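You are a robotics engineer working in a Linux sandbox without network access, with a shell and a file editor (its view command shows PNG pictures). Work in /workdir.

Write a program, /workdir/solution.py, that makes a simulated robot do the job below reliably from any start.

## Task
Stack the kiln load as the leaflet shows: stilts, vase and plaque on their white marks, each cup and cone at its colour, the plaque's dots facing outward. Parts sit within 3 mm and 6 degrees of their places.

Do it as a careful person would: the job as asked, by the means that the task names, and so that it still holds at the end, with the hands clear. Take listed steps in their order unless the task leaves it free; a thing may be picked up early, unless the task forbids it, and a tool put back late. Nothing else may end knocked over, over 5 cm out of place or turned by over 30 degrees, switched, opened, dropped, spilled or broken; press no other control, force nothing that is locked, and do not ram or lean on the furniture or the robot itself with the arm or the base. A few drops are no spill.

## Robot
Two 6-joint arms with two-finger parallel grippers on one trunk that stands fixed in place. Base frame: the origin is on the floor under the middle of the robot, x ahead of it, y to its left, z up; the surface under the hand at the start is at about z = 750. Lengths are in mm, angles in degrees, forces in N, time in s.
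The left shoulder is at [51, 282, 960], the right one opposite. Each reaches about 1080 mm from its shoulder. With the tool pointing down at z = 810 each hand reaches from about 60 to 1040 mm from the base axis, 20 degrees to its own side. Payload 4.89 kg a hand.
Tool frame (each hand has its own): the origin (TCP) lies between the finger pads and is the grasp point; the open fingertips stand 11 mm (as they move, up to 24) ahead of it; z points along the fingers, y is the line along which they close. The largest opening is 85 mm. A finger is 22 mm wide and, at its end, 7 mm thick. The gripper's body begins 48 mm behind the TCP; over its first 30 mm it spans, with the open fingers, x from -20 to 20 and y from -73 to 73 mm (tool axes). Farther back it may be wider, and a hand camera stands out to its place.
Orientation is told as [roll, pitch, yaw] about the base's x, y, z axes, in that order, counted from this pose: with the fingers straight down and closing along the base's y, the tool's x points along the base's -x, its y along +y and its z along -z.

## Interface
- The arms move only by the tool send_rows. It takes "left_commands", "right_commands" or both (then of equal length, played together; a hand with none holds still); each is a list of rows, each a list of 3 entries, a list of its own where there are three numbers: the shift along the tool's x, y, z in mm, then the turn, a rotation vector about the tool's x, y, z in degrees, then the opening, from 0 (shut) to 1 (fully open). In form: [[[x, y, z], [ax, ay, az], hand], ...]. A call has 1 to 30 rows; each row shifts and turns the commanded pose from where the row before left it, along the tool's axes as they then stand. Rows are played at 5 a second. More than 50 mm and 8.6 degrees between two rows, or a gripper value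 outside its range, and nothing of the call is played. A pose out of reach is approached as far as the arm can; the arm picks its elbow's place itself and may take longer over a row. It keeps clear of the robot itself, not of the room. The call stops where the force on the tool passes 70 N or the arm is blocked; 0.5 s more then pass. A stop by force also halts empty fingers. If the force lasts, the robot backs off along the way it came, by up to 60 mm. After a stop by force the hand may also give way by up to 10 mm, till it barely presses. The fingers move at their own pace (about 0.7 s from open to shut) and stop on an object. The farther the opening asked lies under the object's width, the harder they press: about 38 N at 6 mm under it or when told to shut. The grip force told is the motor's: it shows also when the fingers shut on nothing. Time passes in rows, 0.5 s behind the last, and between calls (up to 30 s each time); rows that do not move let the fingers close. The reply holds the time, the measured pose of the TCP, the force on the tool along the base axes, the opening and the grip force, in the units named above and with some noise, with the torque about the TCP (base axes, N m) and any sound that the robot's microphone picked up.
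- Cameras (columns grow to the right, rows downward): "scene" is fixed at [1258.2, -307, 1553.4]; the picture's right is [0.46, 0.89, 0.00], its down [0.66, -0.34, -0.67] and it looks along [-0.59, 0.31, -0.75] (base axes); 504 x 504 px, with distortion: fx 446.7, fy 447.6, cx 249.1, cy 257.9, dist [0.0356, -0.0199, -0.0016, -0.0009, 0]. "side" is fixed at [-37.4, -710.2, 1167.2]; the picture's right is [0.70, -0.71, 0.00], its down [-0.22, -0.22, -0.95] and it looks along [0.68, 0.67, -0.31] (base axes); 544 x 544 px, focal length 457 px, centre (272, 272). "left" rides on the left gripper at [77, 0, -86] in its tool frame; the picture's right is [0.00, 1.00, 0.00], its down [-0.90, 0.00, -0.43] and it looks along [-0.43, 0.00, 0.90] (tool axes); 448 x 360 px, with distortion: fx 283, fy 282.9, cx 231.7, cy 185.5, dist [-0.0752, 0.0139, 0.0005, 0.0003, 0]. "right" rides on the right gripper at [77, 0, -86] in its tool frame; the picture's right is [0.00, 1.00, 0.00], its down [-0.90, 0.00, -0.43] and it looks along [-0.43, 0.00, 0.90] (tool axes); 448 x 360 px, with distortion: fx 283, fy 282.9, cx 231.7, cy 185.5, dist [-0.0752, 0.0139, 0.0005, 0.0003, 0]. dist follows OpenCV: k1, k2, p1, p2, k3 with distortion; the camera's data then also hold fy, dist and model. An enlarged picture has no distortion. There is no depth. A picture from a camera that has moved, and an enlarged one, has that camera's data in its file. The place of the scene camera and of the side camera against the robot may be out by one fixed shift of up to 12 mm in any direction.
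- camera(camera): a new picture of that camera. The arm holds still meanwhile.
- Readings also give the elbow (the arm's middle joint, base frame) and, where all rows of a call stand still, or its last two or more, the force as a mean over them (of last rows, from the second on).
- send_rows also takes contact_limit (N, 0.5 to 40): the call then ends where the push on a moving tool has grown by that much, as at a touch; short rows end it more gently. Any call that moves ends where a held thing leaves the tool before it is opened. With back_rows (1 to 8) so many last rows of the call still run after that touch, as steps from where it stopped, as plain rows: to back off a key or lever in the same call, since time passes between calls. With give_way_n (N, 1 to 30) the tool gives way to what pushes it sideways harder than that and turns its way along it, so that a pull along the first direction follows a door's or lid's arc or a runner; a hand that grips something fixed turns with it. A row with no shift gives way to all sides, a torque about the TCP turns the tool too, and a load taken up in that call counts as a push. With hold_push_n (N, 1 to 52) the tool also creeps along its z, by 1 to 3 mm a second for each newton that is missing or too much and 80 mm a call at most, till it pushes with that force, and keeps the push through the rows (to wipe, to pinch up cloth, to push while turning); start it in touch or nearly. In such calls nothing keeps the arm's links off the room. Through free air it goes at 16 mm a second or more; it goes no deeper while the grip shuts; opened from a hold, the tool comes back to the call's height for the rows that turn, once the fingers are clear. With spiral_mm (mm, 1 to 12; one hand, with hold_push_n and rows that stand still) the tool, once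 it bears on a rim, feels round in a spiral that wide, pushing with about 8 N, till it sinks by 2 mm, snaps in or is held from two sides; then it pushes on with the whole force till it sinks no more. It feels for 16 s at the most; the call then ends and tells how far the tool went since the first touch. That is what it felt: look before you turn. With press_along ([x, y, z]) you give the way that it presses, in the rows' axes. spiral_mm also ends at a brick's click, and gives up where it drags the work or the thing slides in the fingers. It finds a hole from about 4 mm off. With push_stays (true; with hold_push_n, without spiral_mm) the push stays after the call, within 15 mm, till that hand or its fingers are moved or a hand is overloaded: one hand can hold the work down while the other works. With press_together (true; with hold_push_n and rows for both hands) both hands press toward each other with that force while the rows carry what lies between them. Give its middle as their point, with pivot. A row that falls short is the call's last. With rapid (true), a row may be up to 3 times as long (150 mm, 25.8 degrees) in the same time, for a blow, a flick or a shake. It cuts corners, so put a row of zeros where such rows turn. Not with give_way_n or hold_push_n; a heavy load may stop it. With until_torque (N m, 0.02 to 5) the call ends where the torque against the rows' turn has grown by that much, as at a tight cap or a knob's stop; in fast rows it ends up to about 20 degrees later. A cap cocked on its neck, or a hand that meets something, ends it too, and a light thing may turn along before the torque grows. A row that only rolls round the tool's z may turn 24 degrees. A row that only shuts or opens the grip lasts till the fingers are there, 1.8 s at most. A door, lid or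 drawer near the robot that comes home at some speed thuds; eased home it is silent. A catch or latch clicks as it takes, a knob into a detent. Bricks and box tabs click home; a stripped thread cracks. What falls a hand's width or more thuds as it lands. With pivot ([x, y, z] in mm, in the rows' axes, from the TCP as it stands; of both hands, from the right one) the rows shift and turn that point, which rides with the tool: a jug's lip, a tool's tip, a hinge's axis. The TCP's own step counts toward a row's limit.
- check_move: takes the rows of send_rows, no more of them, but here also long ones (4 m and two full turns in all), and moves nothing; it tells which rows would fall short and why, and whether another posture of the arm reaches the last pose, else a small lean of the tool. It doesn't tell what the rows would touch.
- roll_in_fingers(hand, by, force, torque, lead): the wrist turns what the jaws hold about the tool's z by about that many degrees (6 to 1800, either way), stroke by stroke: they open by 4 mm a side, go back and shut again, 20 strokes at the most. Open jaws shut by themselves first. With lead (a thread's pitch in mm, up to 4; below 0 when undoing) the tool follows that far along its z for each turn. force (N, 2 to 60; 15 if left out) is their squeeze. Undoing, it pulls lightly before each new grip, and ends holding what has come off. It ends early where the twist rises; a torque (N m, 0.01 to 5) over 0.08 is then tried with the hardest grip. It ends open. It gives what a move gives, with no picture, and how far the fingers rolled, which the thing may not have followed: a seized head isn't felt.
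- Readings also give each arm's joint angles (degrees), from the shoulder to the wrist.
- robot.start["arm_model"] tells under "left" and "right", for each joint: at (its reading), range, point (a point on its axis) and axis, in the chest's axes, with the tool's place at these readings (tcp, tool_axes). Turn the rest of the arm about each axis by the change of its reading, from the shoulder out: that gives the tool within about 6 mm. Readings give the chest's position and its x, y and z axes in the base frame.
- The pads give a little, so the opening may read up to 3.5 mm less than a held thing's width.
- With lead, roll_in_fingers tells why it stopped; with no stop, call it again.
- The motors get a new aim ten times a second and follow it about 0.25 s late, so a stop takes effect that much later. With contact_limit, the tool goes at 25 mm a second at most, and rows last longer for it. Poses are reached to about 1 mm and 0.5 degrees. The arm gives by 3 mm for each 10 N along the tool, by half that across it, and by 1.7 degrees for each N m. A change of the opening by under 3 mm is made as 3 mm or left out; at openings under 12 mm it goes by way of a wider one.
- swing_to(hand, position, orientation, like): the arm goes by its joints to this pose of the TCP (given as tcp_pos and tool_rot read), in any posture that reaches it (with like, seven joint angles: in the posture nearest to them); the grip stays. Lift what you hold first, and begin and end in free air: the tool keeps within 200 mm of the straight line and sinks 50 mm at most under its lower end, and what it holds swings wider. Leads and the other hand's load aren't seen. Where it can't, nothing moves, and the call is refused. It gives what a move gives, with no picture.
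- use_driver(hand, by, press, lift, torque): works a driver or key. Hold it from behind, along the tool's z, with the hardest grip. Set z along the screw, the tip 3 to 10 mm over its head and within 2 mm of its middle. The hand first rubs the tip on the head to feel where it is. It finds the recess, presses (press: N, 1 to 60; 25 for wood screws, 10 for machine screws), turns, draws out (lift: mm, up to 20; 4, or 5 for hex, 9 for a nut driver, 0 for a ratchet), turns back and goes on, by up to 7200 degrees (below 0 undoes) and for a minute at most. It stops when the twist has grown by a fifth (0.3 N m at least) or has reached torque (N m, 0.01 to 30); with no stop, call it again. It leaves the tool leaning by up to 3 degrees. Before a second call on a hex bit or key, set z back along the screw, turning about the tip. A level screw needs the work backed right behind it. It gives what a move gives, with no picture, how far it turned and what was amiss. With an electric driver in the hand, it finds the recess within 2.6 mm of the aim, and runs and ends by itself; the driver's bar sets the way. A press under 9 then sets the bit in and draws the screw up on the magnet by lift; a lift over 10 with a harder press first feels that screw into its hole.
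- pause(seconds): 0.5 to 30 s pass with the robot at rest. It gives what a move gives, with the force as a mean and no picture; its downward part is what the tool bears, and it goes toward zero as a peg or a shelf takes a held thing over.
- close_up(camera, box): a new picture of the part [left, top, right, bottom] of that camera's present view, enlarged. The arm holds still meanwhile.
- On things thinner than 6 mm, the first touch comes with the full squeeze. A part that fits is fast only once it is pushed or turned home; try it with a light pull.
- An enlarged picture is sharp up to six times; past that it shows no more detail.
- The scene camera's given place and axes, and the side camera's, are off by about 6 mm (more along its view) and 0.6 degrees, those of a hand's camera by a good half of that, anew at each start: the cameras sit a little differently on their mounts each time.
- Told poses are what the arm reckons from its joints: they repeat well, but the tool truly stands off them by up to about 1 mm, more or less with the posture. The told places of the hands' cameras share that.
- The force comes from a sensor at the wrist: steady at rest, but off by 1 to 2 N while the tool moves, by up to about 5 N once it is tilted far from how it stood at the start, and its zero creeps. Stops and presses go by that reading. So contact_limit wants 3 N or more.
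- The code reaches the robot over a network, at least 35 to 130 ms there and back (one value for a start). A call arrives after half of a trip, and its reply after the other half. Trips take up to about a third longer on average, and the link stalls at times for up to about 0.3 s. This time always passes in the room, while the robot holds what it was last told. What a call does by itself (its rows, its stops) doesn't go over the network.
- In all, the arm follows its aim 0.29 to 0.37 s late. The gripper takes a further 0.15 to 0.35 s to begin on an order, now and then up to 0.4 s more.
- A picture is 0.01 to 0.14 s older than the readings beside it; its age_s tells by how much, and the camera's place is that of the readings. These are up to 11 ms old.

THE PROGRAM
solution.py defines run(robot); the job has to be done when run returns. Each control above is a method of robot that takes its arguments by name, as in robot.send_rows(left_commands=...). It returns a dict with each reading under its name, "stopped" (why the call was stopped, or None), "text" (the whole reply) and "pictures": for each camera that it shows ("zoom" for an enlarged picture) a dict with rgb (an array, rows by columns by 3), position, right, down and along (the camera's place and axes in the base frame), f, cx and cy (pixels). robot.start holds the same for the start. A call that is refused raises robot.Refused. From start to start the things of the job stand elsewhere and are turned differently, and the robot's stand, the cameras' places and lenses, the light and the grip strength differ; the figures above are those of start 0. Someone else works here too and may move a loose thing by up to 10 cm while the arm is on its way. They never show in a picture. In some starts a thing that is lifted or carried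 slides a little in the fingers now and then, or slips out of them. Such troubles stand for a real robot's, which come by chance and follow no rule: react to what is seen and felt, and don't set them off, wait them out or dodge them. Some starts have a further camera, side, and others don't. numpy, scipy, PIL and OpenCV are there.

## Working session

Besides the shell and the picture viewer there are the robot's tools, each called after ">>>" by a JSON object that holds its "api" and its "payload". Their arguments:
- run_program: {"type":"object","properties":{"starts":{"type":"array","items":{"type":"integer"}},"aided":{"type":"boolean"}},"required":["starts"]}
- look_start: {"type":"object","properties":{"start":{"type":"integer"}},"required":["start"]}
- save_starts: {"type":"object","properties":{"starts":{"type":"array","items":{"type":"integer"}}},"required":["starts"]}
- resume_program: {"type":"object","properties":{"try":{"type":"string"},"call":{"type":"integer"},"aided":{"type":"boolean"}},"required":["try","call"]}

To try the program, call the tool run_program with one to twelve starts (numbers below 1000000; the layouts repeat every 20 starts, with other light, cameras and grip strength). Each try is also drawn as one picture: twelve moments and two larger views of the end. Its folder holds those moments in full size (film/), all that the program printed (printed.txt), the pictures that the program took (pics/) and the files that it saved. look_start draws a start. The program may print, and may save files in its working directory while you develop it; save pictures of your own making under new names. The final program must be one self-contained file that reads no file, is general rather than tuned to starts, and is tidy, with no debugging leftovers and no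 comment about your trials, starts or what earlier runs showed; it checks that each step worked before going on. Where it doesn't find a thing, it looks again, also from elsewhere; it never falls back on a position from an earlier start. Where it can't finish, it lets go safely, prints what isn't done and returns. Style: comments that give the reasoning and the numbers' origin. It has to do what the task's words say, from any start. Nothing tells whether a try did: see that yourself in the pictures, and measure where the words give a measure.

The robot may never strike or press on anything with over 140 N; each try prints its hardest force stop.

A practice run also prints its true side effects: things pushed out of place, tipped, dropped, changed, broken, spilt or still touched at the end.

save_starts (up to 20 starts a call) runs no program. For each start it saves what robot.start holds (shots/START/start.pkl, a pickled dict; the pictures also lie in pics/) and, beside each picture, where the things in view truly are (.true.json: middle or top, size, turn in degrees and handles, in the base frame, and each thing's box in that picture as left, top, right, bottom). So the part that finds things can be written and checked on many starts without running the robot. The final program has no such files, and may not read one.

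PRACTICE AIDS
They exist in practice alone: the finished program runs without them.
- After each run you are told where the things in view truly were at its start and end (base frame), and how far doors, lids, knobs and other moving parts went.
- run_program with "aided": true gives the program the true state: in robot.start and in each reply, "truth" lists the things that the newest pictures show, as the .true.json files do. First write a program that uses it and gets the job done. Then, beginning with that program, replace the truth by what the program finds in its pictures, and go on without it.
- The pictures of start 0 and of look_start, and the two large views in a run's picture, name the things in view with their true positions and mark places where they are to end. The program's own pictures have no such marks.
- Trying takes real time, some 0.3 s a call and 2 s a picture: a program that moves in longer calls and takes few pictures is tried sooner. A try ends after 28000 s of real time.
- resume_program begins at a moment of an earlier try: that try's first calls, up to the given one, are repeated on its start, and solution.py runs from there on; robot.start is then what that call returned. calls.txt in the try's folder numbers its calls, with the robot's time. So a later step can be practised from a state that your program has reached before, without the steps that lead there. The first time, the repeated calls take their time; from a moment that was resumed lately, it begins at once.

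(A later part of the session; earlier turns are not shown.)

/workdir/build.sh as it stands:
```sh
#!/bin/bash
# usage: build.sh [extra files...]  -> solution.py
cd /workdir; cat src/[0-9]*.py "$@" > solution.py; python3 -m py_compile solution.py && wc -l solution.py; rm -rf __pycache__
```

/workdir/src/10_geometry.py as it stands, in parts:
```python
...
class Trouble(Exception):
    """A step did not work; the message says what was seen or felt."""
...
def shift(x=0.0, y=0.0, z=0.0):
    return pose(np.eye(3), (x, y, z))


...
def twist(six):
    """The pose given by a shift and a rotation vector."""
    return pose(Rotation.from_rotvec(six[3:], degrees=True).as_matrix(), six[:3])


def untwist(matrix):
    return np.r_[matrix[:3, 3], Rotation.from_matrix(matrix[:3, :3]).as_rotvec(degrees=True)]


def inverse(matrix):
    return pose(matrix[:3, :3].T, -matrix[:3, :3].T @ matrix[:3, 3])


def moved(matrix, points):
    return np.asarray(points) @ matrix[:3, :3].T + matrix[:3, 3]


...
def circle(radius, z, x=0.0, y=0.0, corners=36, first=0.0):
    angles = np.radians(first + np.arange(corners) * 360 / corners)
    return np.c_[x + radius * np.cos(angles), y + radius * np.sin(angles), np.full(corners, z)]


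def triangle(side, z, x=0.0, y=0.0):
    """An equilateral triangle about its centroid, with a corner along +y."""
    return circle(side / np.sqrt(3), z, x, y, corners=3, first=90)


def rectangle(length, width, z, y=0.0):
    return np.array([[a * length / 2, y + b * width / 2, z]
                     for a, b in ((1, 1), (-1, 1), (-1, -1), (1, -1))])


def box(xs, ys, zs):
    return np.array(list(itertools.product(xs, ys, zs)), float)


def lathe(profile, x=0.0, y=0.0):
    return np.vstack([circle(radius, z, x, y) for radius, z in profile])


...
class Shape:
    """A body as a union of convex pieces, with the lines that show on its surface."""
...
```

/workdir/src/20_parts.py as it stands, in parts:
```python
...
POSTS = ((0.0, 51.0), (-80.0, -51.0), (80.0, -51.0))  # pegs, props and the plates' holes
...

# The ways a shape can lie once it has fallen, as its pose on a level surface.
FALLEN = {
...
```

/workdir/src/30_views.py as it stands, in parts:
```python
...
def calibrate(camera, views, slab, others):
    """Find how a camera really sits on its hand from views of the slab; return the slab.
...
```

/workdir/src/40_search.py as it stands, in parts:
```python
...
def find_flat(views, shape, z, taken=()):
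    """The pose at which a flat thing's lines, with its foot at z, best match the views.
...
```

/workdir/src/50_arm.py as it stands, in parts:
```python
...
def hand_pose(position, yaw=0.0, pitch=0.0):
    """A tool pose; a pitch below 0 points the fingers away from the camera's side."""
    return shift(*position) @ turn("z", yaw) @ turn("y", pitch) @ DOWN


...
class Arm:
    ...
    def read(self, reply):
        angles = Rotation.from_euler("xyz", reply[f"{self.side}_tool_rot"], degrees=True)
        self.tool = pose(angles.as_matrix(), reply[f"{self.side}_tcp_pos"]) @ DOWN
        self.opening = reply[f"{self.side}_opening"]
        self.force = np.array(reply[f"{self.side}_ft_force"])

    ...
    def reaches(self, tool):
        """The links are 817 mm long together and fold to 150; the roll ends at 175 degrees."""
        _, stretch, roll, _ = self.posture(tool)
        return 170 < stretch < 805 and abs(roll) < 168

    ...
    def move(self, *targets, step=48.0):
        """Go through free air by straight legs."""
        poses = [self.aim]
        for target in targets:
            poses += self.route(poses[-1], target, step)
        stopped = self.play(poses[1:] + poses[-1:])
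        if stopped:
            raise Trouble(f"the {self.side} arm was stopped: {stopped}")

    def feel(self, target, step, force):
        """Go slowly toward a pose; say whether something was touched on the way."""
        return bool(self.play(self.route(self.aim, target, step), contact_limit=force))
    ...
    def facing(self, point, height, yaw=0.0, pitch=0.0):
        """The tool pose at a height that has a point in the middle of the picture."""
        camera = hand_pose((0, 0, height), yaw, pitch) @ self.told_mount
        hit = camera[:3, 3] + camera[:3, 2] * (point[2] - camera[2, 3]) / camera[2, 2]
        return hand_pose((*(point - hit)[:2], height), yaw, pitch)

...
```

View /workdir/tmp/a.png

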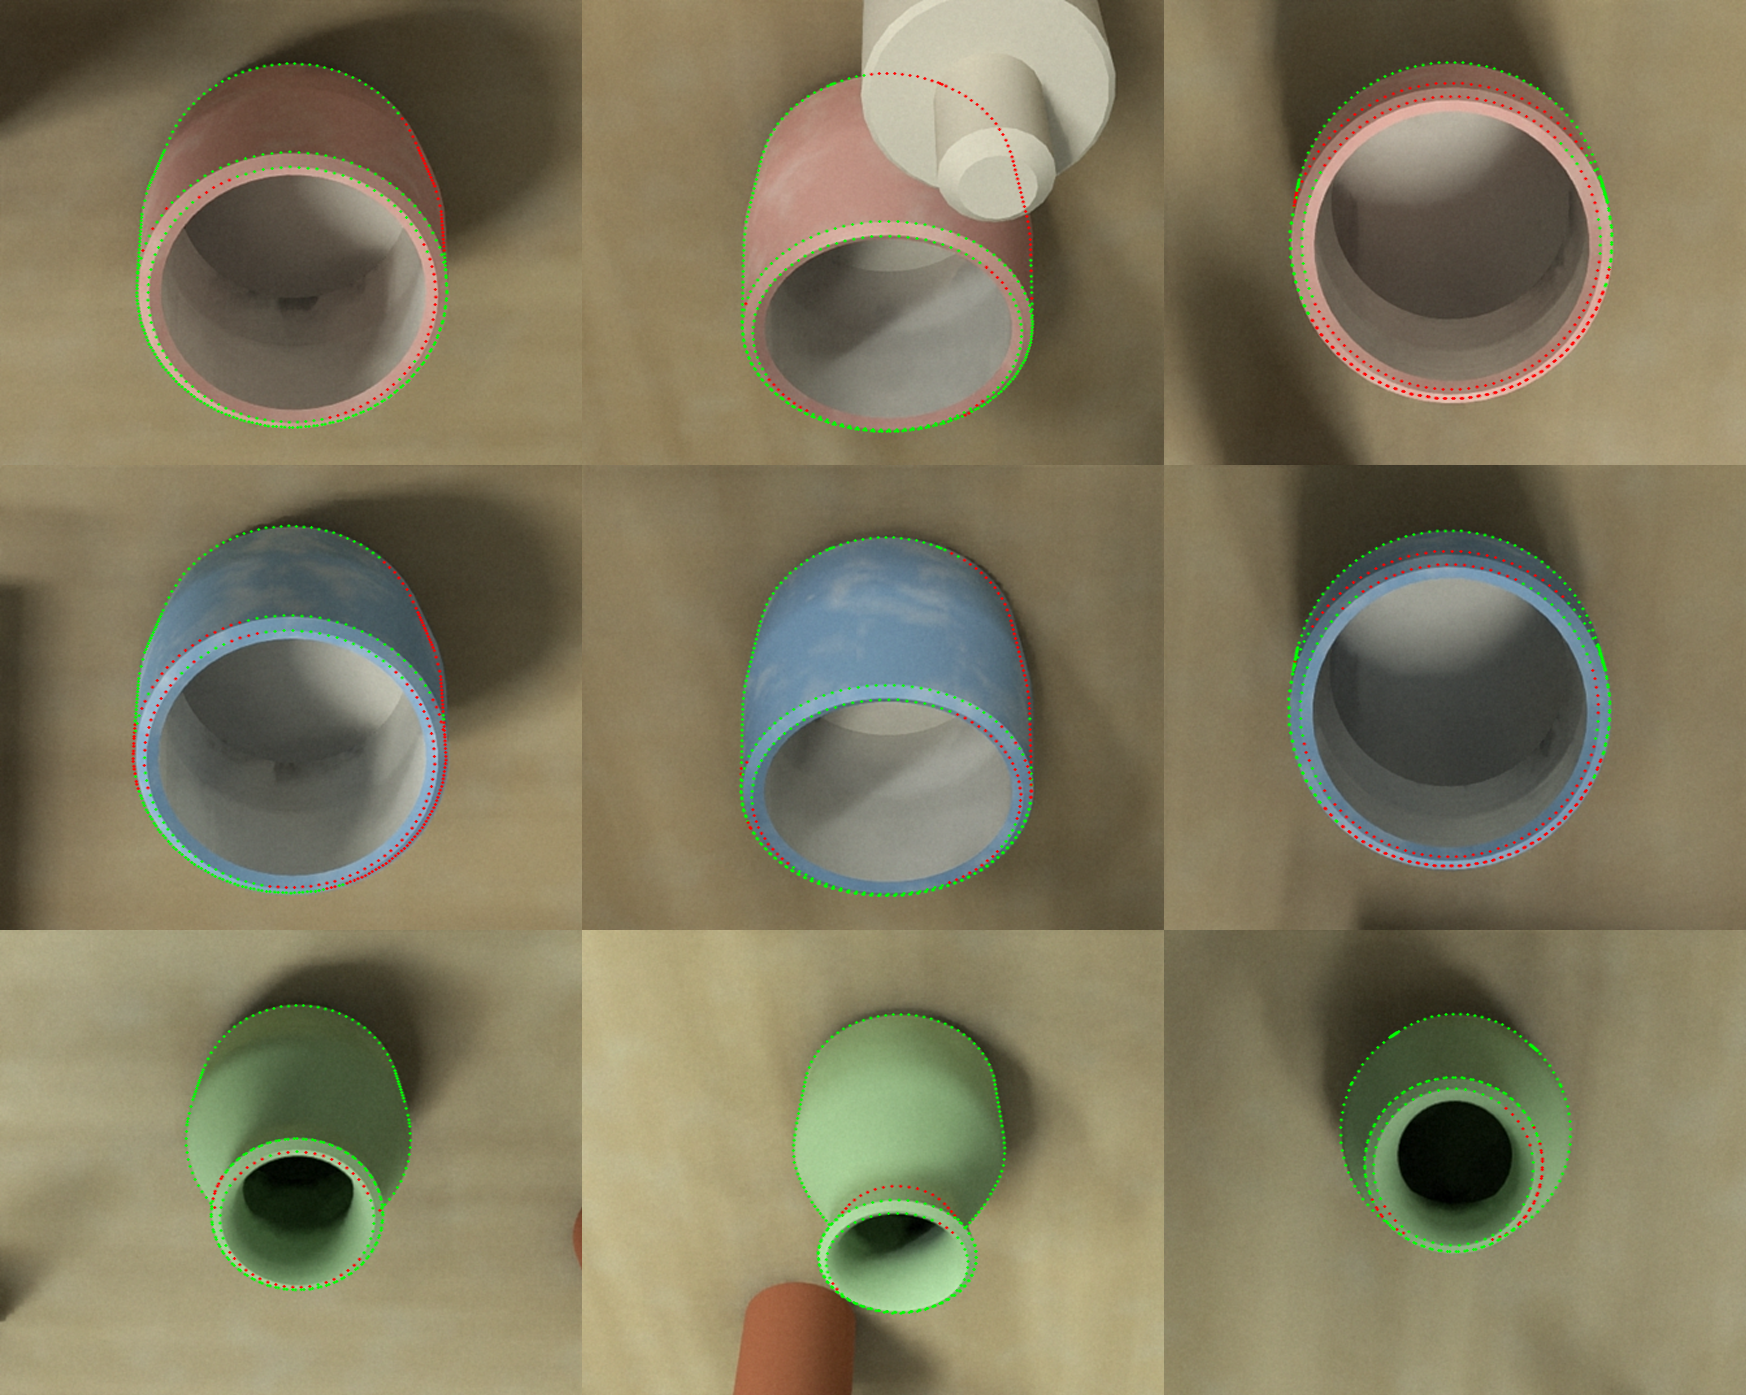

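```bash
cd /workdir && python3 - <<'E'
s=open('src/20_parts.py').read()
a=s.index('POSTS = '); b=s.index('# The ways a shape can lie')
s=s[:a]+'''POSTS = ((0.0, 52.0), (-80.0, -50.0), (80.0, -50.0))  # pegs, props and the plates' holes
RINGS = ((-43.0, 0.0), (43.0, 0.0))                   # the cups' marks on the slab
VASE_MARK = (-68.0, 32.0)                             # the shelf's two white marks
PLAQUE_MARK = (0.0, -46.0)
FINGER_HOLES = ((-27.0, 5.0), (27.0, 5.0))            # a plate is lifted by the web between
SOCKETS = ((-30.0, -2.0), (0.0, -2.0), (30.0, -2.0))  # in the plaque, corners to the back
SLAB_TOP, PLATE_TOP, SOCKET_FLOOR = 19.5, 8.4, 6.0
TALL, SHORT, SPIGOT = 84.0, 69.0, 17.0                # the props' shoulders, and what is above
STAND = 22.0                                          # the plates wait on stands this high


def plate(marks=()):
    holes = ([circle(6.55, PLATE_TOP, *at) for at in POSTS]
             + [circle(15.2, PLATE_TOP, *at) for at in FINGER_HOLES])
    return Shape([box((-99.9, 99.9), (-69.9, 69.9), (0, PLATE_TOP))],
                 [rectangle(199.8, 139.8, PLATE_TOP), *holes, *marks])


def prop(shoulder):
    top = shoulder + SPIGOT
    return Shape([lathe([(13.4, 0), (14, 0.6), (14, shoulder)]),
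                  lathe([(6, shoulder), (6, top - 2), (4, top)])],
                 [circle(14, shoulder), circle(4, top)])


def cone():
    foot, waist, tip = triangle(16.1, 0), triangle(16.1, 30), triangle(5.3, 54)
    ridges = [np.array([a[k], b[k]]) for a, b in ((foot, waist), (waist, tip)) for k in range(3)]
    return Shape([np.vstack([foot, waist, tip])], [tip, *ridges])


SLAB = Shape([box((-99.9, 99.9), (-69.9, 69.9), (0, SLAB_TOP - 0.5))]
             + [lathe([(5.8, SLAB_TOP), (5.8, 24.5), (4, 26.5)], *at) for at in POSTS],
             [circle(r, SLAB_TOP + 0.4, *at) for at in RINGS for r in (27.2, 32)]
             + [rectangle(199.8, 139.8, SLAB_TOP - 0.5)] + [circle(4, 26.5, *at) for at in POSTS])
SHELF = plate([circle(22.2, PLATE_TOP + 0.5, *VASE_MARK), circle(27, PLATE_TOP + 0.5, *VASE_MARK),
               rectangle(94, 34, PLATE_TOP + 0.5, PLAQUE_MARK[1])])
COVER = plate()
RACK = Shape([box((-65, 65), (-19, 19), (0, 12))],
             [rectangle(130, 38, 12)] + [circle(10.3, 12, x) for x in (-44, 0, 44)])
STILT = Shape([lathe([(23.3, 0), (24, 1), (24, 11.2), (21, 14.2)])]
              + [lathe([(3, 14.2), (1.1, 18)], *at) for at in circle(13.5, 0, corners=3)[:, :2]],
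              [circle(21, 14.2), circle(24, 11.2)])
CUP = Shape([lathe([(22.8, 0), (24.7, 3.5), (26, 23), (24.5, 45.8), (22.6, 47)])],
            [circle(20.8, 46.9), circle(24.5, 45.8)])
VASE = Shape([lathe([(17, 0), (19.9, 3.4), (20.7, 20), (20.6, 23.4), (18.5, 29), (11, 43)]),
              lathe([(10.5, 44), (14, 51.5), (12.5, 53)])], [circle(12.5, 53)])
PLAQUE = Shape([box((-45, 45), (-15, 15), (0, 16))],
               [rectangle(90, 30, 16)] + [triangle(22.8, 16, *at) for at in SOCKETS])
TALL_PROP, SHORT_PROP, CONE = prop(TALL), prop(SHORT), cone()

'''+s[b:]
open('src/20_parts.py','w').write(s)
s=open('src/50_arm.py').read()
s=s.replace('''            raise Trouble(f"the {self.side} arm was stopped: {stopped}")
''','''            raise Trouble(f"the {self.side} arm was stopped: {stopped}")
        # Rows are relative, so the reckoned aim drifts; the readings scatter by 0.3 mm.
        self.aim = self.aim @ twist(untwist(inverse(self.aim) @ self.tool) / 2)
''')
open('src/50_arm.py','w').write(s)
E
cat > tmp/x_data.py <<'E'

import pickle, time
LOG=[]
_look=Arm.look
def look(self,points=None,tag=''):
    v=_look(self,points)
    LOG.append(dict(tag=tag,side=self.side,rgb=np.uint8(v.rgb),f=v.f,c=v.centre,told=v.told,tool=v.tool,opening=self.opening))
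    return v
Arm.look=look
def run(robot):
    np.set_printoptions(precision=2,suppress=True)
    L,R=Arm(robot,'left'),Arm(robot,'right')
    park={a:hand_pose((430,380*a.sign,1110),0,10) for a in (L,R)}
    V=[]
    for a in (L,R): a.move(a.aim@shift(z=a.aim[2,3]-1110),park[a])
    for a in (L,R):
        for x,y,p in ((600,380,10),(750,380,0),(750,130,0),(600,130,10),(430,130,10),(430,380,10)):
            a.move(hand_pose((x,y*a.sign,1110),0,p)); V.append(a.look(tag='survey'))
    slab,sc=find_flat(V,SLAB,750)
    for a in (L,R):
        views=[]
        for h,y,p in ((1020,0,10),(910,80,5),(960,40,-15),(910,0,0),(940,-40,20),(910,-80,5)):
            t=a.facing(moved(slab,(0,0,18)),h,-y*a.sign,p)
            while not a.reaches(t): p-=5; t=a.facing(moved(slab,(0,0,18)),h,-y*a.sign,p)
            a.move(t); views.append(a.look(moved(slab,SLAB.points*1.15),tag='cal'))
        s2,sc=calibrate(a,views,slab,[]); print('cal',a.side,untwist(a.mount),untwist(s2),round(sc,2))
        a.move(shift(z=100)@a.aim,park[a])
    for e in LOG: e['mount']=(L if e['side']=='left' else R).mount
    pickle.dump(LOG,open('log.pkl','wb'))
E
./build.sh tmp/x_data.py
```

```text
743 solution.py
```

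>>> {"api": "run_program", "payload": {"starts": [20,21,22,23,24,25,26,27,28,29,30,31], "aided": true}}

```text
start 20: the program ran to its end; ended at 80 s after 52 calls; force stops 0; side effects: none; picture: runs/009_start20/film.png
truly, at the start (base frame, mm): tall kiln prop middle [533.0, 204.0, 801.0], turned -91.0 degrees; tall kiln prop middle [499.0, -78.0, 801.0], turned -7.0 degrees; tall kiln prop middle [574.0, 331.0, 801.0], turned 33.0 degrees; short kiln prop middle [841.0, 11.0, 793.0], turned 65.0 degrees; short kiln prop middle [518.0, -183.0, 793.0], turned -19.0 degrees; short kiln prop middle [480.0, -22.0, 793.0], turned 107.0 degrees; kiln stilt middle [543.0, 67.0, 759.0], turned 21.0 degrees; unfired pink cup middle [592.0, 403.0, 773.0], turned 108.0 degrees; kiln stilt middle [645.0, 233.0, 759.0], turned 106.0 degrees; unfired blue cup middle [759.0, 401.0, 773.0], turned -38.0 degrees; kiln shelf middle [810.0, 231.0, 776.0], turned -96.0 degrees; kiln cover middle [828.0, -263.0, 776.0], turned -87.0 degrees; unfired green vase middle [486.0, -255.0, 776.0], turned -177.0 degrees; cone plaque middle [652.0, -164.0, 758.0], turned -121.0 degrees; yellow witness cone middle [542.0, -332.0, 777.0], turned -129.0 degrees; pink witness cone middle [685.0, -273.0, 781.0], turned -88.0 degrees
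truly, at the end (base frame, mm): tall kiln prop middle [533.0, 204.0, 801.0], turned -91.0 degrees; tall kiln prop middle [499.0, -78.0, 801.0], turned -7.0 degrees; tall kiln prop middle [574.0, 331.0, 801.0], turned 33.0 degrees; short kiln prop middle [841.0, 11.0, 793.0], turned 65.0 degrees; short kiln prop middle [518.0, -183.0, 793.0], turned -19.0 degrees; short kiln prop middle [480.0, -22.0, 793.0], turned 107.0 degrees; kiln stilt middle [543.0, 67.0, 759.0], turned 21.0 degrees; unfired pink cup middle [592.0, 403.0, 773.0], turned 108.0 degrees; kiln stilt middle [645.0, 233.0, 759.0], turned 106.0 degrees; unfired blue cup middle [759.0, 401.0, 773.0], turned -38.0 degrees; kiln shelf middle [810.0, 231.0, 776.0], turned -96.0 degrees; kiln cover middle [828.0, -263.0, 776.0], turned -87.0 degrees; unfired green vase middle [486.0, -255.0, 776.0], turned -177.0 degrees; cone plaque middle [652.0, -164.0, 758.0], turned -121.0 degrees; yellow witness cone middle [542.0, -332.0, 777.0], turned -129.0 degrees; pink witness cone middle [685.0, -273.0, 781.0], turned -88.0 degrees
cal left [ 4.76  2.91 -6.02 -0.13 -0.21 -0.  ] [700.13  -0.46 749.28  -0.    -0.   -90.52] 0.39
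cal right [-1.3   1.26 -9.76 -0.17 -0.33 -0.24] [699.66   1.24 751.12  -0.    -0.   -90.  ] 0.07

start 21: the program ran to its end; ended at 82 s after 52 calls; force stops 0; side effects: none; picture: runs/009_start21/film.png
truly, at the start (base frame, mm): tall kiln prop middle [548.0, 297.0, 801.0], turned -35.0 degrees; tall kiln prop middle [524.0, 409.0, 801.0], turned -30.0 degrees; tall kiln prop middle [333.0, 435.0, 801.0], turned -167.0 degrees; short kiln prop middle [470.0, -332.0, 793.0], turned -2.0 degrees; short kiln prop middle [458.0, -97.0, 793.0], turned 42.0 degrees; short kiln prop middle [426.0, 63.0, 793.0], turned -54.0 degrees; kiln stilt middle [669.0, 258.0, 759.0], turned -140.0 degrees; unfired pink cup middle [437.0, 460.0, 773.0], turned 15.0 degrees; kiln stilt middle [491.0, 213.0, 759.0], turned 68.0 degrees; unfired blue cup middle [740.0, 540.0, 773.0], turned -11.0 degrees; kiln shelf middle [773.0, 329.0, 776.0], turned -88.0 degrees; kiln cover middle [740.0, -141.0, 776.0], turned -86.0 degrees; unfired green vase middle [650.0, -370.0, 776.0], turned 71.0 degrees; cone plaque middle [523.0, -73.0, 758.0], turned -71.0 degrees; yellow witness cone middle [726.0, -346.0, 777.0], turned 170.0 degrees; pink witness cone middle [600.0, -166.0, 781.0], turned -74.0 degrees
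truly, at the end (base frame, mm): tall kiln prop middle [548.0, 297.0, 801.0], turned -35.0 degrees; tall kiln prop middle [524.0, 409.0, 801.0], turned -30.0 degrees; tall kiln prop middle [333.0, 435.0, 801.0], turned -167.0 degrees; short kiln prop middle [470.0, -332.0, 793.0], turned -2.0 degrees; short kiln prop middle [458.0, -97.0, 793.0], turned 42.0 degrees; short kiln prop middle [426.0, 63.0, 793.0], turned -54.0 degrees; kiln stilt middle [669.0, 258.0, 759.0], turned -140.0 degrees; unfired pink cup middle [437.0, 460.0, 773.0], turned 15.0 degrees; kiln stilt middle [491.0, 213.0, 759.0], turned 68.0 degrees; unfired blue cup middle [740.0, 540.0, 773.0], turned -11.0 degrees; kiln shelf middle [773.0, 329.0, 776.0], turned -88.0 degrees; kiln cover middle [740.0, -141.0, 776.0], turned -86.0 degrees; unfired green vase middle [650.0, -370.0, 776.0], turned 71.0 degrees; cone plaque middle [523.0, -73.0, 758.0], turned -71.0 degrees; yellow witness cone middle [726.0, -346.0, 777.0], turned 170.0 degrees; pink witness cone middle [600.0, -166.0, 781.0], turned -74.0 degrees
cal left [ 0.36  1.5   1.35  0.13  0.   -0.15] [650.69 100.51 749.96  -0.    -0.   -90.08] 0.31
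cal right [ 4.62  0.22  1.18  0.16 -0.07  0.03] [649.05 100.17 748.76   0.     0.   -89.88] 0.35

start 22: the program ran to its end; ended at 82 s after 52 calls; force stops 0; side effects: none; picture: runs/009_start22/film.png
truly, at the start (base frame, mm): tall kiln prop middle [569.0, 116.0, 801.0], turned 17.0 degrees; tall kiln prop middle [515.0, -98.0, 801.0], turned -136.0 degrees; tall kiln prop middle [569.0, 171.0, 801.0], turned -147.0 degrees; short kiln prop middle [592.0, -370.0, 793.0], turned 161.0 degrees; short kiln prop middle [536.0, -253.0, 793.0], turned 126.0 degrees; short kiln prop middle [863.0, -407.0, 793.0], turned 68.0 degrees; kiln stilt middle [661.0, 197.0, 759.0], turned -53.0 degrees; unfired pink cup middle [465.0, 290.0, 773.0], turned 156.0 degrees; kiln stilt middle [631.0, 327.0, 759.0], turned -76.0 degrees; unfired blue cup middle [639.0, 411.0, 773.0], turned -180.0 degrees; kiln shelf middle [829.0, 274.0, 776.0], turned -95.0 degrees; kiln cover middle [816.0, -236.0, 776.0], turned -89.0 degrees; unfired green vase middle [497.0, -334.0, 776.0], turned -64.0 degrees; cone plaque middle [650.0, -173.0, 758.0], turned -90.0 degrees; yellow witness cone middle [736.0, -413.0, 777.0], turned -133.0 degrees; pink witness cone middle [584.0, -315.0, 777.0], turned -118.0 degrees
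truly, at the end (base frame, mm): tall kiln prop middle [569.0, 116.0, 801.0], turned 17.0 degrees; tall kiln prop middle [515.0, -98.0, 801.0], turned -136.0 degrees; tall kiln prop middle [569.0, 171.0, 801.0], turned -147.0 degrees; short kiln prop middle [592.0, -370.0, 793.0], turned 161.0 degrees; short kiln prop middle [536.0, -253.0, 793.0], turned 126.0 degrees; short kiln prop middle [863.0, -407.0, 793.0], turned 68.0 degrees; kiln stilt middle [661.0, 197.0, 759.0], turned -53.0 degrees; unfired pink cup middle [465.0, 290.0, 773.0], turned 156.0 degrees; kiln stilt middle [631.0, 327.0, 759.0], turned -76.0 degrees; unfired blue cup middle [639.0, 411.0, 773.0], turned -180.0 degrees; kiln shelf middle [829.0, 274.0, 776.0], turned -95.0 degrees; kiln cover middle [816.0, -236.0, 776.0], turned -89.0 degrees; unfired green vase middle [497.0, -334.0, 776.0], turned -64.0 degrees; cone plaque middle [650.0, -173.0, 758.0], turned -90.0 degrees; yellow witness cone middle [736.0, -413.0, 777.0], turned -133.0 degrees; pink witness cone middle [584.0, -315.0, 777.0], turned -118.0 degrees
cal left [ 1.87  1.07  2.53  0.05  0.28 -0.16] [700.35  -0.28 749.87  -0.    -0.   -90.19] 0.37
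cal right [ 0.17  2.54  1.62  0.15 -0.31  0.05] [699.73  -1.13 750.17  -0.    -0.   -90.14] 0.22

start 23: the program ran to its end; ended at 84 s after 52 calls; force stops 0; side effects: none; picture: runs/009_start23/film.png
truly, at the start (base frame, mm): tall kiln prop middle [593.0, -125.0, 801.0], turned -42.0 degrees; tall kiln prop middle [907.0, 90.0, 801.0], turned 47.0 degrees; tall kiln prop middle [674.0, 159.0, 801.0], turned -119.0 degrees; short kiln prop middle [653.0, -2.0, 793.0], turned -146.0 degrees; short kiln prop middle [972.0, -409.0, 793.0], turned -64.0 degrees; short kiln prop middle [792.0, -449.0, 793.0], turned 134.0 degrees; kiln stilt middle [754.0, 163.0, 759.0], turned 92.0 degrees; unfired pink cup middle [536.0, 262.0, 773.0], turned -18.0 degrees; kiln stilt middle [772.0, 236.0, 759.0], turned 10.0 degrees; unfired blue cup middle [704.0, 309.0, 773.0], turned -168.0 degrees; kiln shelf middle [914.0, 255.0, 776.0], turned -76.0 degrees; kiln cover middle [918.0, -236.0, 776.0], turned -86.0 degrees; unfired green vase middle [527.0, -274.0, 776.0], turned 9.0 degrees; cone plaque middle [765.0, -191.0, 758.0], turned 75.0 degrees; yellow witness cone middle [655.0, -413.0, 777.0], turned -130.0 degrees; pink witness cone middle [694.0, -139.0, 777.0], turned -9.0 degrees
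truly, at the end (base frame, mm): tall kiln prop middle [593.0, -125.0, 801.0], turned -42.0 degrees; tall kiln prop middle [907.0, 90.0, 801.0], turned 47.0 degrees; tall kiln prop middle [674.0, 159.0, 801.0], turned -119.0 degrees; short kiln prop middle [653.0, -2.0, 793.0], turned -146.0 degrees; short kiln prop middle [972.0, -409.0, 793.0], turned -64.0 degrees; short kiln prop middle [792.0, -449.0, 793.0], turned 134.0 degrees; kiln stilt middle [754.0, 163.0, 759.0], turned 92.0 degrees; unfired pink cup middle [536.0, 262.0, 773.0], turned -18.0 degrees; kiln stilt middle [772.0, 236.0, 759.0], turned 10.0 degrees; unfired blue cup middle [704.0, 309.0, 773.0], turned -168.0 degrees; kiln shelf middle [914.0, 255.0, 776.0], turned -76.0 degrees; kiln cover middle [918.0, -236.0, 776.0], turned -86.0 degrees; unfired green vase middle [527.0, -274.0, 776.0], turned 9.0 degrees; cone plaque middle [765.0, -191.0, 758.0], turned 75.0 degrees; yellow witness cone middle [655.0, -413.0, 777.0], turned -130.0 degrees; pink witness cone middle [694.0, -139.0, 777.0], turned -9.0 degrees
cal left [-2.98  5.13  4.91 -0.22 -0.01  0.04] [800.05  -0.59 748.74  -0.    -0.   -90.03] 0.28
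cal right [ 2.74  2.06 -2.07 -0.09 -0.29  0.28] [800.14  -2.26 749.23  -0.    -0.   -90.1 ] 0.42

start 24: the program ran to its end; ended at 84 s after 52 calls; force stops 0; side effects: none; picture: runs/009_start24/film.png
truly, at the start (base frame, mm): tall kiln prop middle [756.0, -78.0, 801.0], turned 163.0 degrees; tall kiln prop middle [404.0, 146.0, 801.0], turned 180.0 degrees; tall kiln prop middle [455.0, 108.0, 801.0], turned 119.0 degrees; short kiln prop middle [557.0, -162.0, 793.0], turned 56.0 degrees; short kiln prop middle [534.0, 0.0, 793.0], turned 82.0 degrees; short kiln prop middle [402.0, 15.0, 793.0], turned 33.0 degrees; kiln stilt middle [620.0, 176.0, 759.0], turned 141.0 degrees; unfired pink cup middle [462.0, 336.0, 773.0], turned -52.0 degrees; kiln stilt middle [547.0, 217.0, 759.0], turned -179.0 degrees; unfired blue cup middle [640.0, 404.0, 773.0], turned 107.0 degrees; kiln shelf middle [780.0, 261.0, 776.0], turned -91.0 degrees; kiln cover middle [759.0, -277.0, 776.0], turned -93.0 degrees; unfired green vase middle [466.0, -396.0, 776.0], turned -138.0 degrees; cone plaque middle [640.0, -205.0, 758.0], turned -105.0 degrees; yellow witness cone middle [531.0, -450.0, 777.0], turned 69.0 degrees; pink witness cone middle [567.0, -312.0, 781.0], turned -89.0 degrees
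truly, at the end (base frame, mm): tall kiln prop middle [756.0, -78.0, 801.0], turned 163.0 degrees; tall kiln prop middle [404.0, 146.0, 801.0], turned 180.0 degrees; tall kiln prop middle [455.0, 108.0, 801.0], turned 119.0 degrees; short kiln prop middle [557.0, -162.0, 793.0], turned 56.0 degrees; short kiln prop middle [534.0, 0.0, 793.0], turned 82.0 degrees; short kiln prop middle [402.0, 15.0, 793.0], turned 33.0 degrees; kiln stilt middle [620.0, 176.0, 759.0], turned 141.0 degrees; unfired pink cup middle [462.0, 336.0, 773.0], turned -52.0 degrees; kiln stilt middle [547.0, 217.0, 759.0], turned -179.0 degrees; unfired blue cup middle [640.0, 404.0, 773.0], turned 107.0 degrees; kiln shelf middle [780.0, 261.0, 776.0], turned -91.0 degrees; kiln cover middle [759.0, -277.0, 776.0], turned -93.0 degrees; unfired green vase middle [466.0, -396.0, 776.0], turned -138.0 degrees; cone plaque middle [640.0, -205.0, 758.0], turned -105.0 degrees; yellow witness cone middle [531.0, -450.0, 777.0], turned 69.0 degrees; pink witness cone middle [567.0, -312.0, 781.0], turned -89.0 degrees
cal left [ 2.1   4.59 -4.59  0.03 -0.35  0.12] [649.95   0.12 749.21  -0.    -0.   -90.06] 0.21
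cal right [-3.12 -1.28 -3.81 -0.26 -0.01  0.48] [650.32  -0.77 749.53  -0.    -0.   -90.  ] 0.29

start 25: the program ran to its end; ended at 83 s after 52 calls; force stops 0; side effects: none; picture: runs/009_start25/film.png
truly, at the start (base frame, mm): tall kiln prop middle [538.0, -83.0, 801.0], turned -144.0 degrees; tall kiln prop middle [739.0, 485.0, 801.0], turned 7.0 degrees; tall kiln prop middle [542.0, 99.0, 801.0], turned -4.0 degrees; short kiln prop middle [474.0, 123.0, 793.0], turned -95.0 degrees; short kiln prop middle [715.0, -299.0, 793.0], turned -2.0 degrees; short kiln prop middle [345.0, -7.0, 793.0], turned -2.0 degrees; kiln stilt middle [455.0, 201.0, 759.0], turned -156.0 degrees; unfired pink cup middle [492.0, 342.0, 773.0], turned 152.0 degrees; kiln stilt middle [610.0, 408.0, 759.0], turned 58.0 degrees; unfired blue cup middle [508.0, 502.0, 773.0], turned 42.0 degrees; kiln shelf middle [765.0, 329.0, 776.0], turned -89.0 degrees; kiln cover middle [770.0, -141.0, 776.0], turned -95.0 degrees; unfired green vase middle [539.0, -252.0, 776.0], turned -90.0 degrees; cone plaque middle [632.0, -107.0, 758.0], turned -107.0 degrees; yellow witness cone middle [586.0, -341.0, 777.0], turned -129.0 degrees; pink witness cone middle [465.0, -56.0, 777.0], turned -146.0 degrees
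truly, at the end (base frame, mm): tall kiln prop middle [538.0, -83.0, 801.0], turned -144.0 degrees; tall kiln prop middle [739.0, 485.0, 801.0], turned 7.0 degrees; tall kiln prop middle [542.0, 99.0, 801.0], turned -4.0 degrees; short kiln prop middle [474.0, 123.0, 793.0], turned -95.0 degrees; short kiln prop middle [715.0, -299.0, 793.0], turned -2.0 degrees; short kiln prop middle [345.0, -7.0, 793.0], turned -2.0 degrees; kiln stilt middle [455.0, 201.0, 759.0], turned -156.0 degrees; unfired pink cup middle [492.0, 342.0, 773.0], turned 152.0 degrees; kiln stilt middle [610.0, 408.0, 759.0], turned 58.0 degrees; unfired blue cup middle [508.0, 502.0, 773.0], turned 42.0 degrees; kiln shelf middle [765.0, 329.0, 776.0], turned -89.0 degrees; kiln cover middle [770.0, -141.0, 776.0], turned -95.0 degrees; unfired green vase middle [539.0, -252.0, 776.0], turned -90.0 degrees; cone plaque middle [632.0, -107.0, 758.0], turned -107.0 degrees; yellow witness cone middle [586.0, -341.0, 777.0], turned -129.0 degrees; pink witness cone middle [465.0, -56.0, 777.0], turned -146.0 degrees
cal left [-1.96  2.41  2.2   0.56  0.15 -0.11] [649.86  99.45 748.54   0.     0.   -89.93] 0.32
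cal right [-3.04  4.2  -1.7   0.14 -0.03  0.16] [651.35 100.42 750.22  -0.    -0.   -90.08] 0.19

start 26: the program ran to its end; ended at 86 s after 52 calls; force stops 0; side effects: none; picture: runs/009_start26/film.png
truly, at the start (base frame, mm): tall kiln prop middle [844.0, -33.0, 801.0], turned -55.0 degrees; tall kiln prop middle [439.0, 155.0, 801.0], turned -119.0 degrees; tall kiln prop middle [574.0, -163.0, 801.0], turned -103.0 degrees; short kiln prop middle [499.0, -17.0, 793.0], turned 120.0 degrees; short kiln prop middle [487.0, -322.0, 793.0], turned 175.0 degrees; short kiln prop middle [497.0, -127.0, 793.0], turned 12.0 degrees; kiln stilt middle [662.0, 154.0, 759.0], turned 106.0 degrees; unfired pink cup middle [493.0, 413.0, 773.0], turned -6.0 degrees; kiln stilt middle [548.0, 112.0, 759.0], turned 61.0 degrees; unfired blue cup middle [715.0, 416.0, 773.0], turned -3.0 degrees; kiln shelf middle [836.0, 261.0, 776.0], turned -92.0 degrees; kiln cover middle [806.0, -219.0, 776.0], turned -90.0 degrees; unfired green vase middle [746.0, -442.0, 776.0], turned -66.0 degrees; cone plaque middle [668.0, -163.0, 758.0], turned -84.0 degrees; yellow witness cone middle [739.0, -378.0, 777.0], turned -6.0 degrees; pink witness cone middle [623.0, -271.0, 777.0], turned -84.0 degrees
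truly, at the end (base frame, mm): tall kiln prop middle [844.0, -33.0, 801.0], turned -55.0 degrees; tall kiln prop middle [439.0, 155.0, 801.0], turned -119.0 degrees; tall kiln prop middle [574.0, -163.0, 801.0], turned -103.0 degrees; short kiln prop middle [499.0, -17.0, 793.0], turned 120.0 degrees; short kiln prop middle [487.0, -322.0, 793.0], turned 175.0 degrees; short kiln prop middle [497.0, -127.0, 793.0], turned 12.0 degrees; kiln stilt middle [662.0, 154.0, 759.0], turned 106.0 degrees; unfired pink cup middle [493.0, 413.0, 773.0], turned -6.0 degrees; kiln stilt middle [548.0, 112.0, 759.0], turned 61.0 degrees; unfired blue cup middle [715.0, 416.0, 773.0], turned -3.0 degrees; kiln shelf middle [836.0, 261.0, 776.0], turned -92.0 degrees; kiln cover middle [806.0, -219.0, 776.0], turned -90.0 degrees; unfired green vase middle [746.0, -442.0, 776.0], turned -66.0 degrees; cone plaque middle [668.0, -163.0, 758.0], turned -84.0 degrees; yellow witness cone middle [739.0, -378.0, 777.0], turned -6.0 degrees; pink witness cone middle [623.0, -271.0, 777.0], turned -84.0 degrees
cal left [ 3.1   3.11 -2.18  0.3  -0.05 -0.3 ] [700.86  -0.29 749.45  -0.    -0.   -90.05] 0.17
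cal right [ 1.59  1.44  2.88  0.2   0.14 -0.16] [700.82  -1.29 751.03  -0.    -0.   -90.29] 0.14

start 27: the program ran to its end; ended at 86 s after 52 calls; force stops 0; side effects: none; picture: runs/009_start27/film.png
truly, at the start (base frame, mm): tall kiln prop middle [855.0, 33.0, 801.0], turned -148.0 degrees; tall kiln prop middle [515.0, 91.0, 801.0], turned 53.0 degrees; tall kiln prop middle [513.0, 183.0, 801.0], turned -166.0 degrees; short kiln prop middle [530.0, -183.0, 793.0], turned -148.0 degrees; short kiln prop middle [569.0, 27.0, 793.0], turned 45.0 degrees; short kiln prop middle [503.0, -116.0, 793.0], turned 53.0 degrees; kiln stilt middle [686.0, 174.0, 759.0], turned 54.0 degrees; unfired pink cup middle [446.0, 419.0, 773.0], turned -34.0 degrees; kiln stilt middle [680.0, 256.0, 759.0], turned 157.0 degrees; unfired blue cup middle [601.0, 270.0, 773.0], turned 10.0 degrees; kiln shelf middle [805.0, 232.0, 776.0], turned -90.0 degrees; kiln cover middle [824.0, -234.0, 776.0], turned -90.0 degrees; unfired green vase middle [591.0, -289.0, 776.0], turned -154.0 degrees; cone plaque middle [688.0, -176.0, 758.0], turned -91.0 degrees; yellow witness cone middle [660.0, -447.0, 777.0], turned -8.0 degrees; pink witness cone middle [640.0, -208.0, 777.0], turned 32.0 degrees
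truly, at the end (base frame, mm): tall kiln prop middle [855.0, 33.0, 801.0], turned -148.0 degrees; tall kiln prop middle [515.0, 91.0, 801.0], turned 53.0 degrees; tall kiln prop middle [513.0, 183.0, 801.0], turned -166.0 degrees; short kiln prop middle [530.0, -183.0, 793.0], turned -148.0 degrees; short kiln prop middle [569.0, 27.0, 793.0], turned 45.0 degrees; short kiln prop middle [503.0, -116.0, 793.0], turned 53.0 degrees; kiln stilt middle [686.0, 174.0, 759.0], turned 54.0 degrees; unfired pink cup middle [446.0, 419.0, 773.0], turned -34.0 degrees; kiln stilt middle [680.0, 256.0, 759.0], turned 157.0 degrees; unfired blue cup middle [601.0, 270.0, 773.0], turned 10.0 degrees; kiln shelf middle [805.0, 232.0, 776.0], turned -90.0 degrees; kiln cover middle [824.0, -234.0, 776.0], turned -90.0 degrees; unfired green vase middle [591.0, -289.0, 776.0], turned -154.0 degrees; cone plaque middle [688.0, -176.0, 758.0], turned -91.0 degrees; yellow witness cone middle [660.0, -447.0, 777.0], turned -8.0 degrees; pink witness cone middle [640.0, -208.0, 777.0], turned 32.0 degrees
cal left [-1.77  0.37  0.64  0.27 -0.   -0.23] [699.88   0.8  749.44   0.     0.   -89.85] 0.3
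cal right [ 2.5   3.1  -7.46  0.09  0.15 -0.13] [701.06   1.4  751.19   0.     0.   -89.97] 0.35

start 28: the program ran to its end; ended at 83 s after 52 calls; force stops 0; side effects: none; picture: runs/009_start28/film.png
truly, at the start (base frame, mm): tall kiln prop middle [551.0, 258.0, 801.0], turned 143.0 degrees; tall kiln prop middle [475.0, -58.0, 801.0], turned -68.0 degrees; tall kiln prop middle [871.0, 55.0, 801.0], turned 29.0 degrees; short kiln prop middle [878.0, -73.0, 793.0], turned 102.0 degrees; short kiln prop middle [582.0, -193.0, 793.0], turned -10.0 degrees; short kiln prop middle [549.0, -329.0, 793.0], turned -39.0 degrees; kiln stilt middle [646.0, 150.0, 759.0], turned 80.0 degrees; unfired pink cup middle [504.0, 360.0, 773.0], turned -176.0 degrees; kiln stilt middle [702.0, 271.0, 759.0], turned 109.0 degrees; unfired blue cup middle [767.0, 401.0, 773.0], turned 105.0 degrees; kiln shelf middle [826.0, 223.0, 776.0], turned -94.0 degrees; kiln cover middle [823.0, -238.0, 776.0], turned -87.0 degrees; unfired green vase middle [722.0, -423.0, 776.0], turned 22.0 degrees; cone plaque middle [703.0, -204.0, 758.0], turned -92.0 degrees; yellow witness cone middle [719.0, -321.0, 777.0], turned 135.0 degrees; pink witness cone middle [657.0, -165.0, 777.0], turned -11.0 degrees
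truly, at the end (base frame, mm): tall kiln prop middle [551.0, 258.0, 801.0], turned 143.0 degrees; tall kiln prop middle [475.0, -58.0, 801.0], turned -68.0 degrees; tall kiln prop middle [871.0, 55.0, 801.0], turned 29.0 degrees; short kiln prop middle [878.0, -73.0, 793.0], turned 102.0 degrees; short kiln prop middle [582.0, -193.0, 793.0], turned -10.0 degrees; short kiln prop middle [549.0, -329.0, 793.0], turned -39.0 degrees; kiln stilt middle [646.0, 150.0, 759.0], turned 80.0 degrees; unfired pink cup middle [504.0, 360.0, 773.0], turned -176.0 degrees; kiln stilt middle [702.0, 271.0, 759.0], turned 109.0 degrees; unfired blue cup middle [767.0, 401.0, 773.0], turned 105.0 degrees; kiln shelf middle [826.0, 223.0, 776.0], turned -94.0 degrees; kiln cover middle [823.0, -238.0, 776.0], turned -87.0 degrees; unfired green vase middle [722.0, -423.0, 776.0], turned 22.0 degrees; cone plaque middle [703.0, -204.0, 758.0], turned -92.0 degrees; yellow witness cone middle [719.0, -321.0, 777.0], turned 135.0 degrees; pink witness cone middle [657.0, -165.0, 777.0], turned -11.0 degrees
cal left [-0.21 -0.07 -1.57  0.28 -0.01  0.13] [700.57   1.14 749.59  -0.    -0.   -90.04] 0.33
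cal right [ 1.   -0.01 -2.68  0.15 -0.04  0.03] [700.86  -0.62 750.04   0.     0.   -89.83] 0.23

start 29: the program ran to its end; ended at 83 s after 52 calls; force stops 0; side effects: none; picture: runs/009_start29/film.png
truly, at the start (base frame, mm): tall kiln prop middle [757.0, 407.0, 801.0], turned -107.0 degrees; tall kiln prop middle [893.0, 29.0, 801.0], turned 22.0 degrees; tall kiln prop middle [524.0, 304.0, 801.0], turned -143.0 degrees; short kiln prop middle [780.0, -444.0, 793.0], turned 103.0 degrees; short kiln prop middle [559.0, -193.0, 793.0], turned -41.0 degrees; short kiln prop middle [615.0, -14.0, 793.0], turned 66.0 degrees; kiln stilt middle [738.0, 153.0, 759.0], turned -25.0 degrees; unfired pink cup middle [660.0, 212.0, 773.0], turned -177.0 degrees; kiln stilt middle [748.0, 246.0, 759.0], turned -101.0 degrees; unfired blue cup middle [741.0, 336.0, 773.0], turned 59.0 degrees; kiln shelf middle [874.0, 271.0, 776.0], turned -85.0 degrees; kiln cover middle [866.0, -231.0, 776.0], turned -94.0 degrees; unfired green vase middle [620.0, -407.0, 776.0], turned -166.0 degrees; cone plaque middle [642.0, -178.0, 758.0], turned 157.0 degrees; yellow witness cone middle [869.0, -401.0, 777.0], turned 151.0 degrees; pink witness cone middle [660.0, -277.0, 777.0], turned -3.0 degrees
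truly, at the end (base frame, mm): tall kiln prop middle [757.0, 407.0, 801.0], turned -107.0 degrees; tall kiln prop middle [893.0, 29.0, 801.0], turned 22.0 degrees; tall kiln prop middle [524.0, 304.0, 801.0], turned -143.0 degrees; short kiln prop middle [780.0, -444.0, 793.0], turned 103.0 degrees; short kiln prop middle [559.0, -193.0, 793.0], turned -41.0 degrees; short kiln prop middle [615.0, -14.0, 793.0], turned 66.0 degrees; kiln stilt middle [738.0, 153.0, 759.0], turned -25.0 degrees; unfired pink cup middle [660.0, 212.0, 773.0], turned -177.0 degrees; kiln stilt middle [748.0, 246.0, 759.0], turned -101.0 degrees; unfired blue cup middle [741.0, 336.0, 773.0], turned 59.0 degrees; kiln shelf middle [874.0, 271.0, 776.0], turned -85.0 degrees; kiln cover middle [866.0, -231.0, 776.0], turned -94.0 degrees; unfired green vase middle [620.0, -407.0, 776.0], turned -166.0 degrees; cone plaque middle [642.0, -178.0, 758.0], turned 157.0 degrees; yellow witness cone middle [869.0, -401.0, 777.0], turned 151.0 degrees; pink witness cone middle [660.0, -277.0, 777.0], turned -3.0 degrees
cal left [ 1.74 -2.97 -6.41  0.11  0.17 -0.01] [749.75   0.49 749.22  -0.    -0.   -90.03] 0.23
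cal right [ 0.5   3.5  -4.24  0.12 -0.03 -0.13] [750.92  -0.25 749.9   -0.    -0.   -90.17] 0.25

start 30: the program ran to its end; ended at 84 s after 52 calls; force stops 0; side effects: none; picture: runs/009_start30/film.png
truly, at the start (base frame, mm): tall kiln prop middle [552.0, 203.0, 801.0], turned -147.0 degrees; tall kiln prop middle [805.0, 152.0, 801.0], turned 129.0 degrees; tall kiln prop middle [640.0, 452.0, 801.0], turned 57.0 degrees; short kiln prop middle [555.0, -318.0, 793.0], turned 5.0 degrees; short kiln prop middle [477.0, 11.0, 793.0], turned -84.0 degrees; short kiln prop middle [498.0, -157.0, 793.0], turned 144.0 degrees; kiln stilt middle [669.0, 274.0, 759.0], turned 87.0 degrees; unfired pink cup middle [409.0, 388.0, 773.0], turned -22.0 degrees; kiln stilt middle [577.0, 354.0, 759.0], turned 98.0 degrees; unfired blue cup middle [760.0, 557.0, 773.0], turned 80.0 degrees; kiln shelf middle [832.0, 324.0, 776.0], turned -86.0 degrees; kiln cover middle [805.0, -135.0, 776.0], turned -90.0 degrees; unfired green vase middle [559.0, -227.0, 776.0], turned -63.0 degrees; cone plaque middle [557.0, 32.0, 758.0], turned 2.0 degrees; yellow witness cone middle [611.0, -298.0, 777.0], turned -166.0 degrees; pink witness cone middle [713.0, -170.0, 754.0], turned -141.0 degrees
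truly, at the end (base frame, mm): tall kiln prop middle [552.0, 203.0, 801.0], turned -147.0 degrees; tall kiln prop middle [805.0, 152.0, 801.0], turned 129.0 degrees; tall kiln prop middle [640.0, 452.0, 801.0], turned 57.0 degrees; short kiln prop middle [555.0, -318.0, 793.0], turned 5.0 degrees; short kiln prop middle [477.0, 11.0, 793.0], turned -84.0 degrees; short kiln prop middle [498.0, -157.0, 793.0], turned 144.0 degrees; kiln stilt middle [669.0, 274.0, 759.0], turned 87.0 degrees; unfired pink cup middle [409.0, 388.0, 773.0], turned -22.0 degrees; kiln stilt middle [577.0, 354.0, 759.0], turned 98.0 degrees; unfired blue cup middle [760.0, 557.0, 773.0], turned 80.0 degrees; kiln shelf middle [832.0, 324.0, 776.0], turned -86.0 degrees; kiln cover middle [805.0, -135.0, 776.0], turned -90.0 degrees; unfired green vase middle [559.0, -227.0, 776.0], turned -63.0 degrees; cone plaque middle [557.0, 32.0, 758.0], turned 2.0 degrees; yellow witness cone middle [611.0, -298.0, 777.0], turned -166.0 degrees; pink witness cone middle [713.0, -170.0, 754.0], turned -141.0 degrees
cal left [ 0.53  5.17 -9.48  0.22  0.08 -0.11] [700.02 100.95 748.35   0.     0.   -89.87] 0.41
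cal right [-1.08  4.67  1.77 -0.08  0.22  0.03] [698.58  99.58 749.95   0.     0.   -89.86] 0.33

start 31: the program ran to its end; ended at 80 s after 52 calls; force stops 0; side effects: none; picture: runs/009_start31/film.png
truly, at the start (base frame, mm): tall kiln prop middle [633.0, 35.0, 801.0], turned 103.0 degrees; tall kiln prop middle [529.0, 71.0, 801.0], turned 123.0 degrees; tall kiln prop middle [892.0, 17.0, 801.0], turned -22.0 degrees; short kiln prop middle [589.0, 107.0, 793.0], turned 36.0 degrees; short kiln prop middle [573.0, -63.0, 793.0], turned -58.0 degrees; short kiln prop middle [652.0, -376.0, 793.0], turned 80.0 degrees; kiln stilt middle [754.0, 168.0, 759.0], turned 84.0 degrees; unfired pink cup middle [568.0, 365.0, 773.0], turned -108.0 degrees; kiln stilt middle [663.0, 221.0, 759.0], turned 117.0 degrees; unfired blue cup middle [763.0, 329.0, 773.0], turned 25.0 degrees; kiln shelf middle [883.0, 218.0, 776.0], turned -90.0 degrees; kiln cover middle [860.0, -263.0, 776.0], turned -103.0 degrees; unfired green vase middle [570.0, -278.0, 776.0], turned 161.0 degrees; cone plaque middle [596.0, -144.0, 758.0], turned -61.0 degrees; yellow witness cone middle [846.0, -434.0, 777.0], turned 22.0 degrees; pink witness cone middle [692.0, -195.0, 777.0], turned 82.0 degrees
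truly, at the end (base frame, mm): tall kiln prop middle [633.0, 35.0, 801.0], turned 103.0 degrees; tall kiln prop middle [529.0, 71.0, 801.0], turned 123.0 degrees; tall kiln prop middle [892.0, 17.0, 801.0], turned -22.0 degrees; short kiln prop middle [589.0, 107.0, 793.0], turned 36.0 degrees; short kiln prop middle [573.0, -63.0, 793.0], turned -58.0 degrees; short kiln prop middle [652.0, -376.0, 793.0], turned 80.0 degrees; kiln stilt middle [754.0, 168.0, 759.0], turned 84.0 degrees; unfired pink cup middle [568.0, 365.0, 773.0], turned -108.0 degrees; kiln stilt middle [663.0, 221.0, 759.0], turned 117.0 degrees; unfired blue cup middle [763.0, 329.0, 773.0], turned 25.0 degrees; kiln shelf middle [883.0, 218.0, 776.0], turned -90.0 degrees; kiln cover middle [860.0, -263.0, 776.0], turned -103.0 degrees; unfired green vase middle [570.0, -278.0, 776.0], turned 161.0 degrees; cone plaque middle [596.0, -144.0, 758.0], turned -61.0 degrees; yellow witness cone middle [846.0, -434.0, 777.0], turned 22.0 degrees; pink witness cone middle [692.0, -195.0, 777.0], turned 82.0 degrees
cal left [ 1.29  1.01 -0.48  0.09 -0.07  0.12] [750.14   0.06 749.08   0.     0.   -89.97] 0.26
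cal right [ 0.04  2.53  1.06 -0.2  -0.02  0.19] [750.43  -1.49 749.59  -0.    -0.   -90.01] 0.28
```

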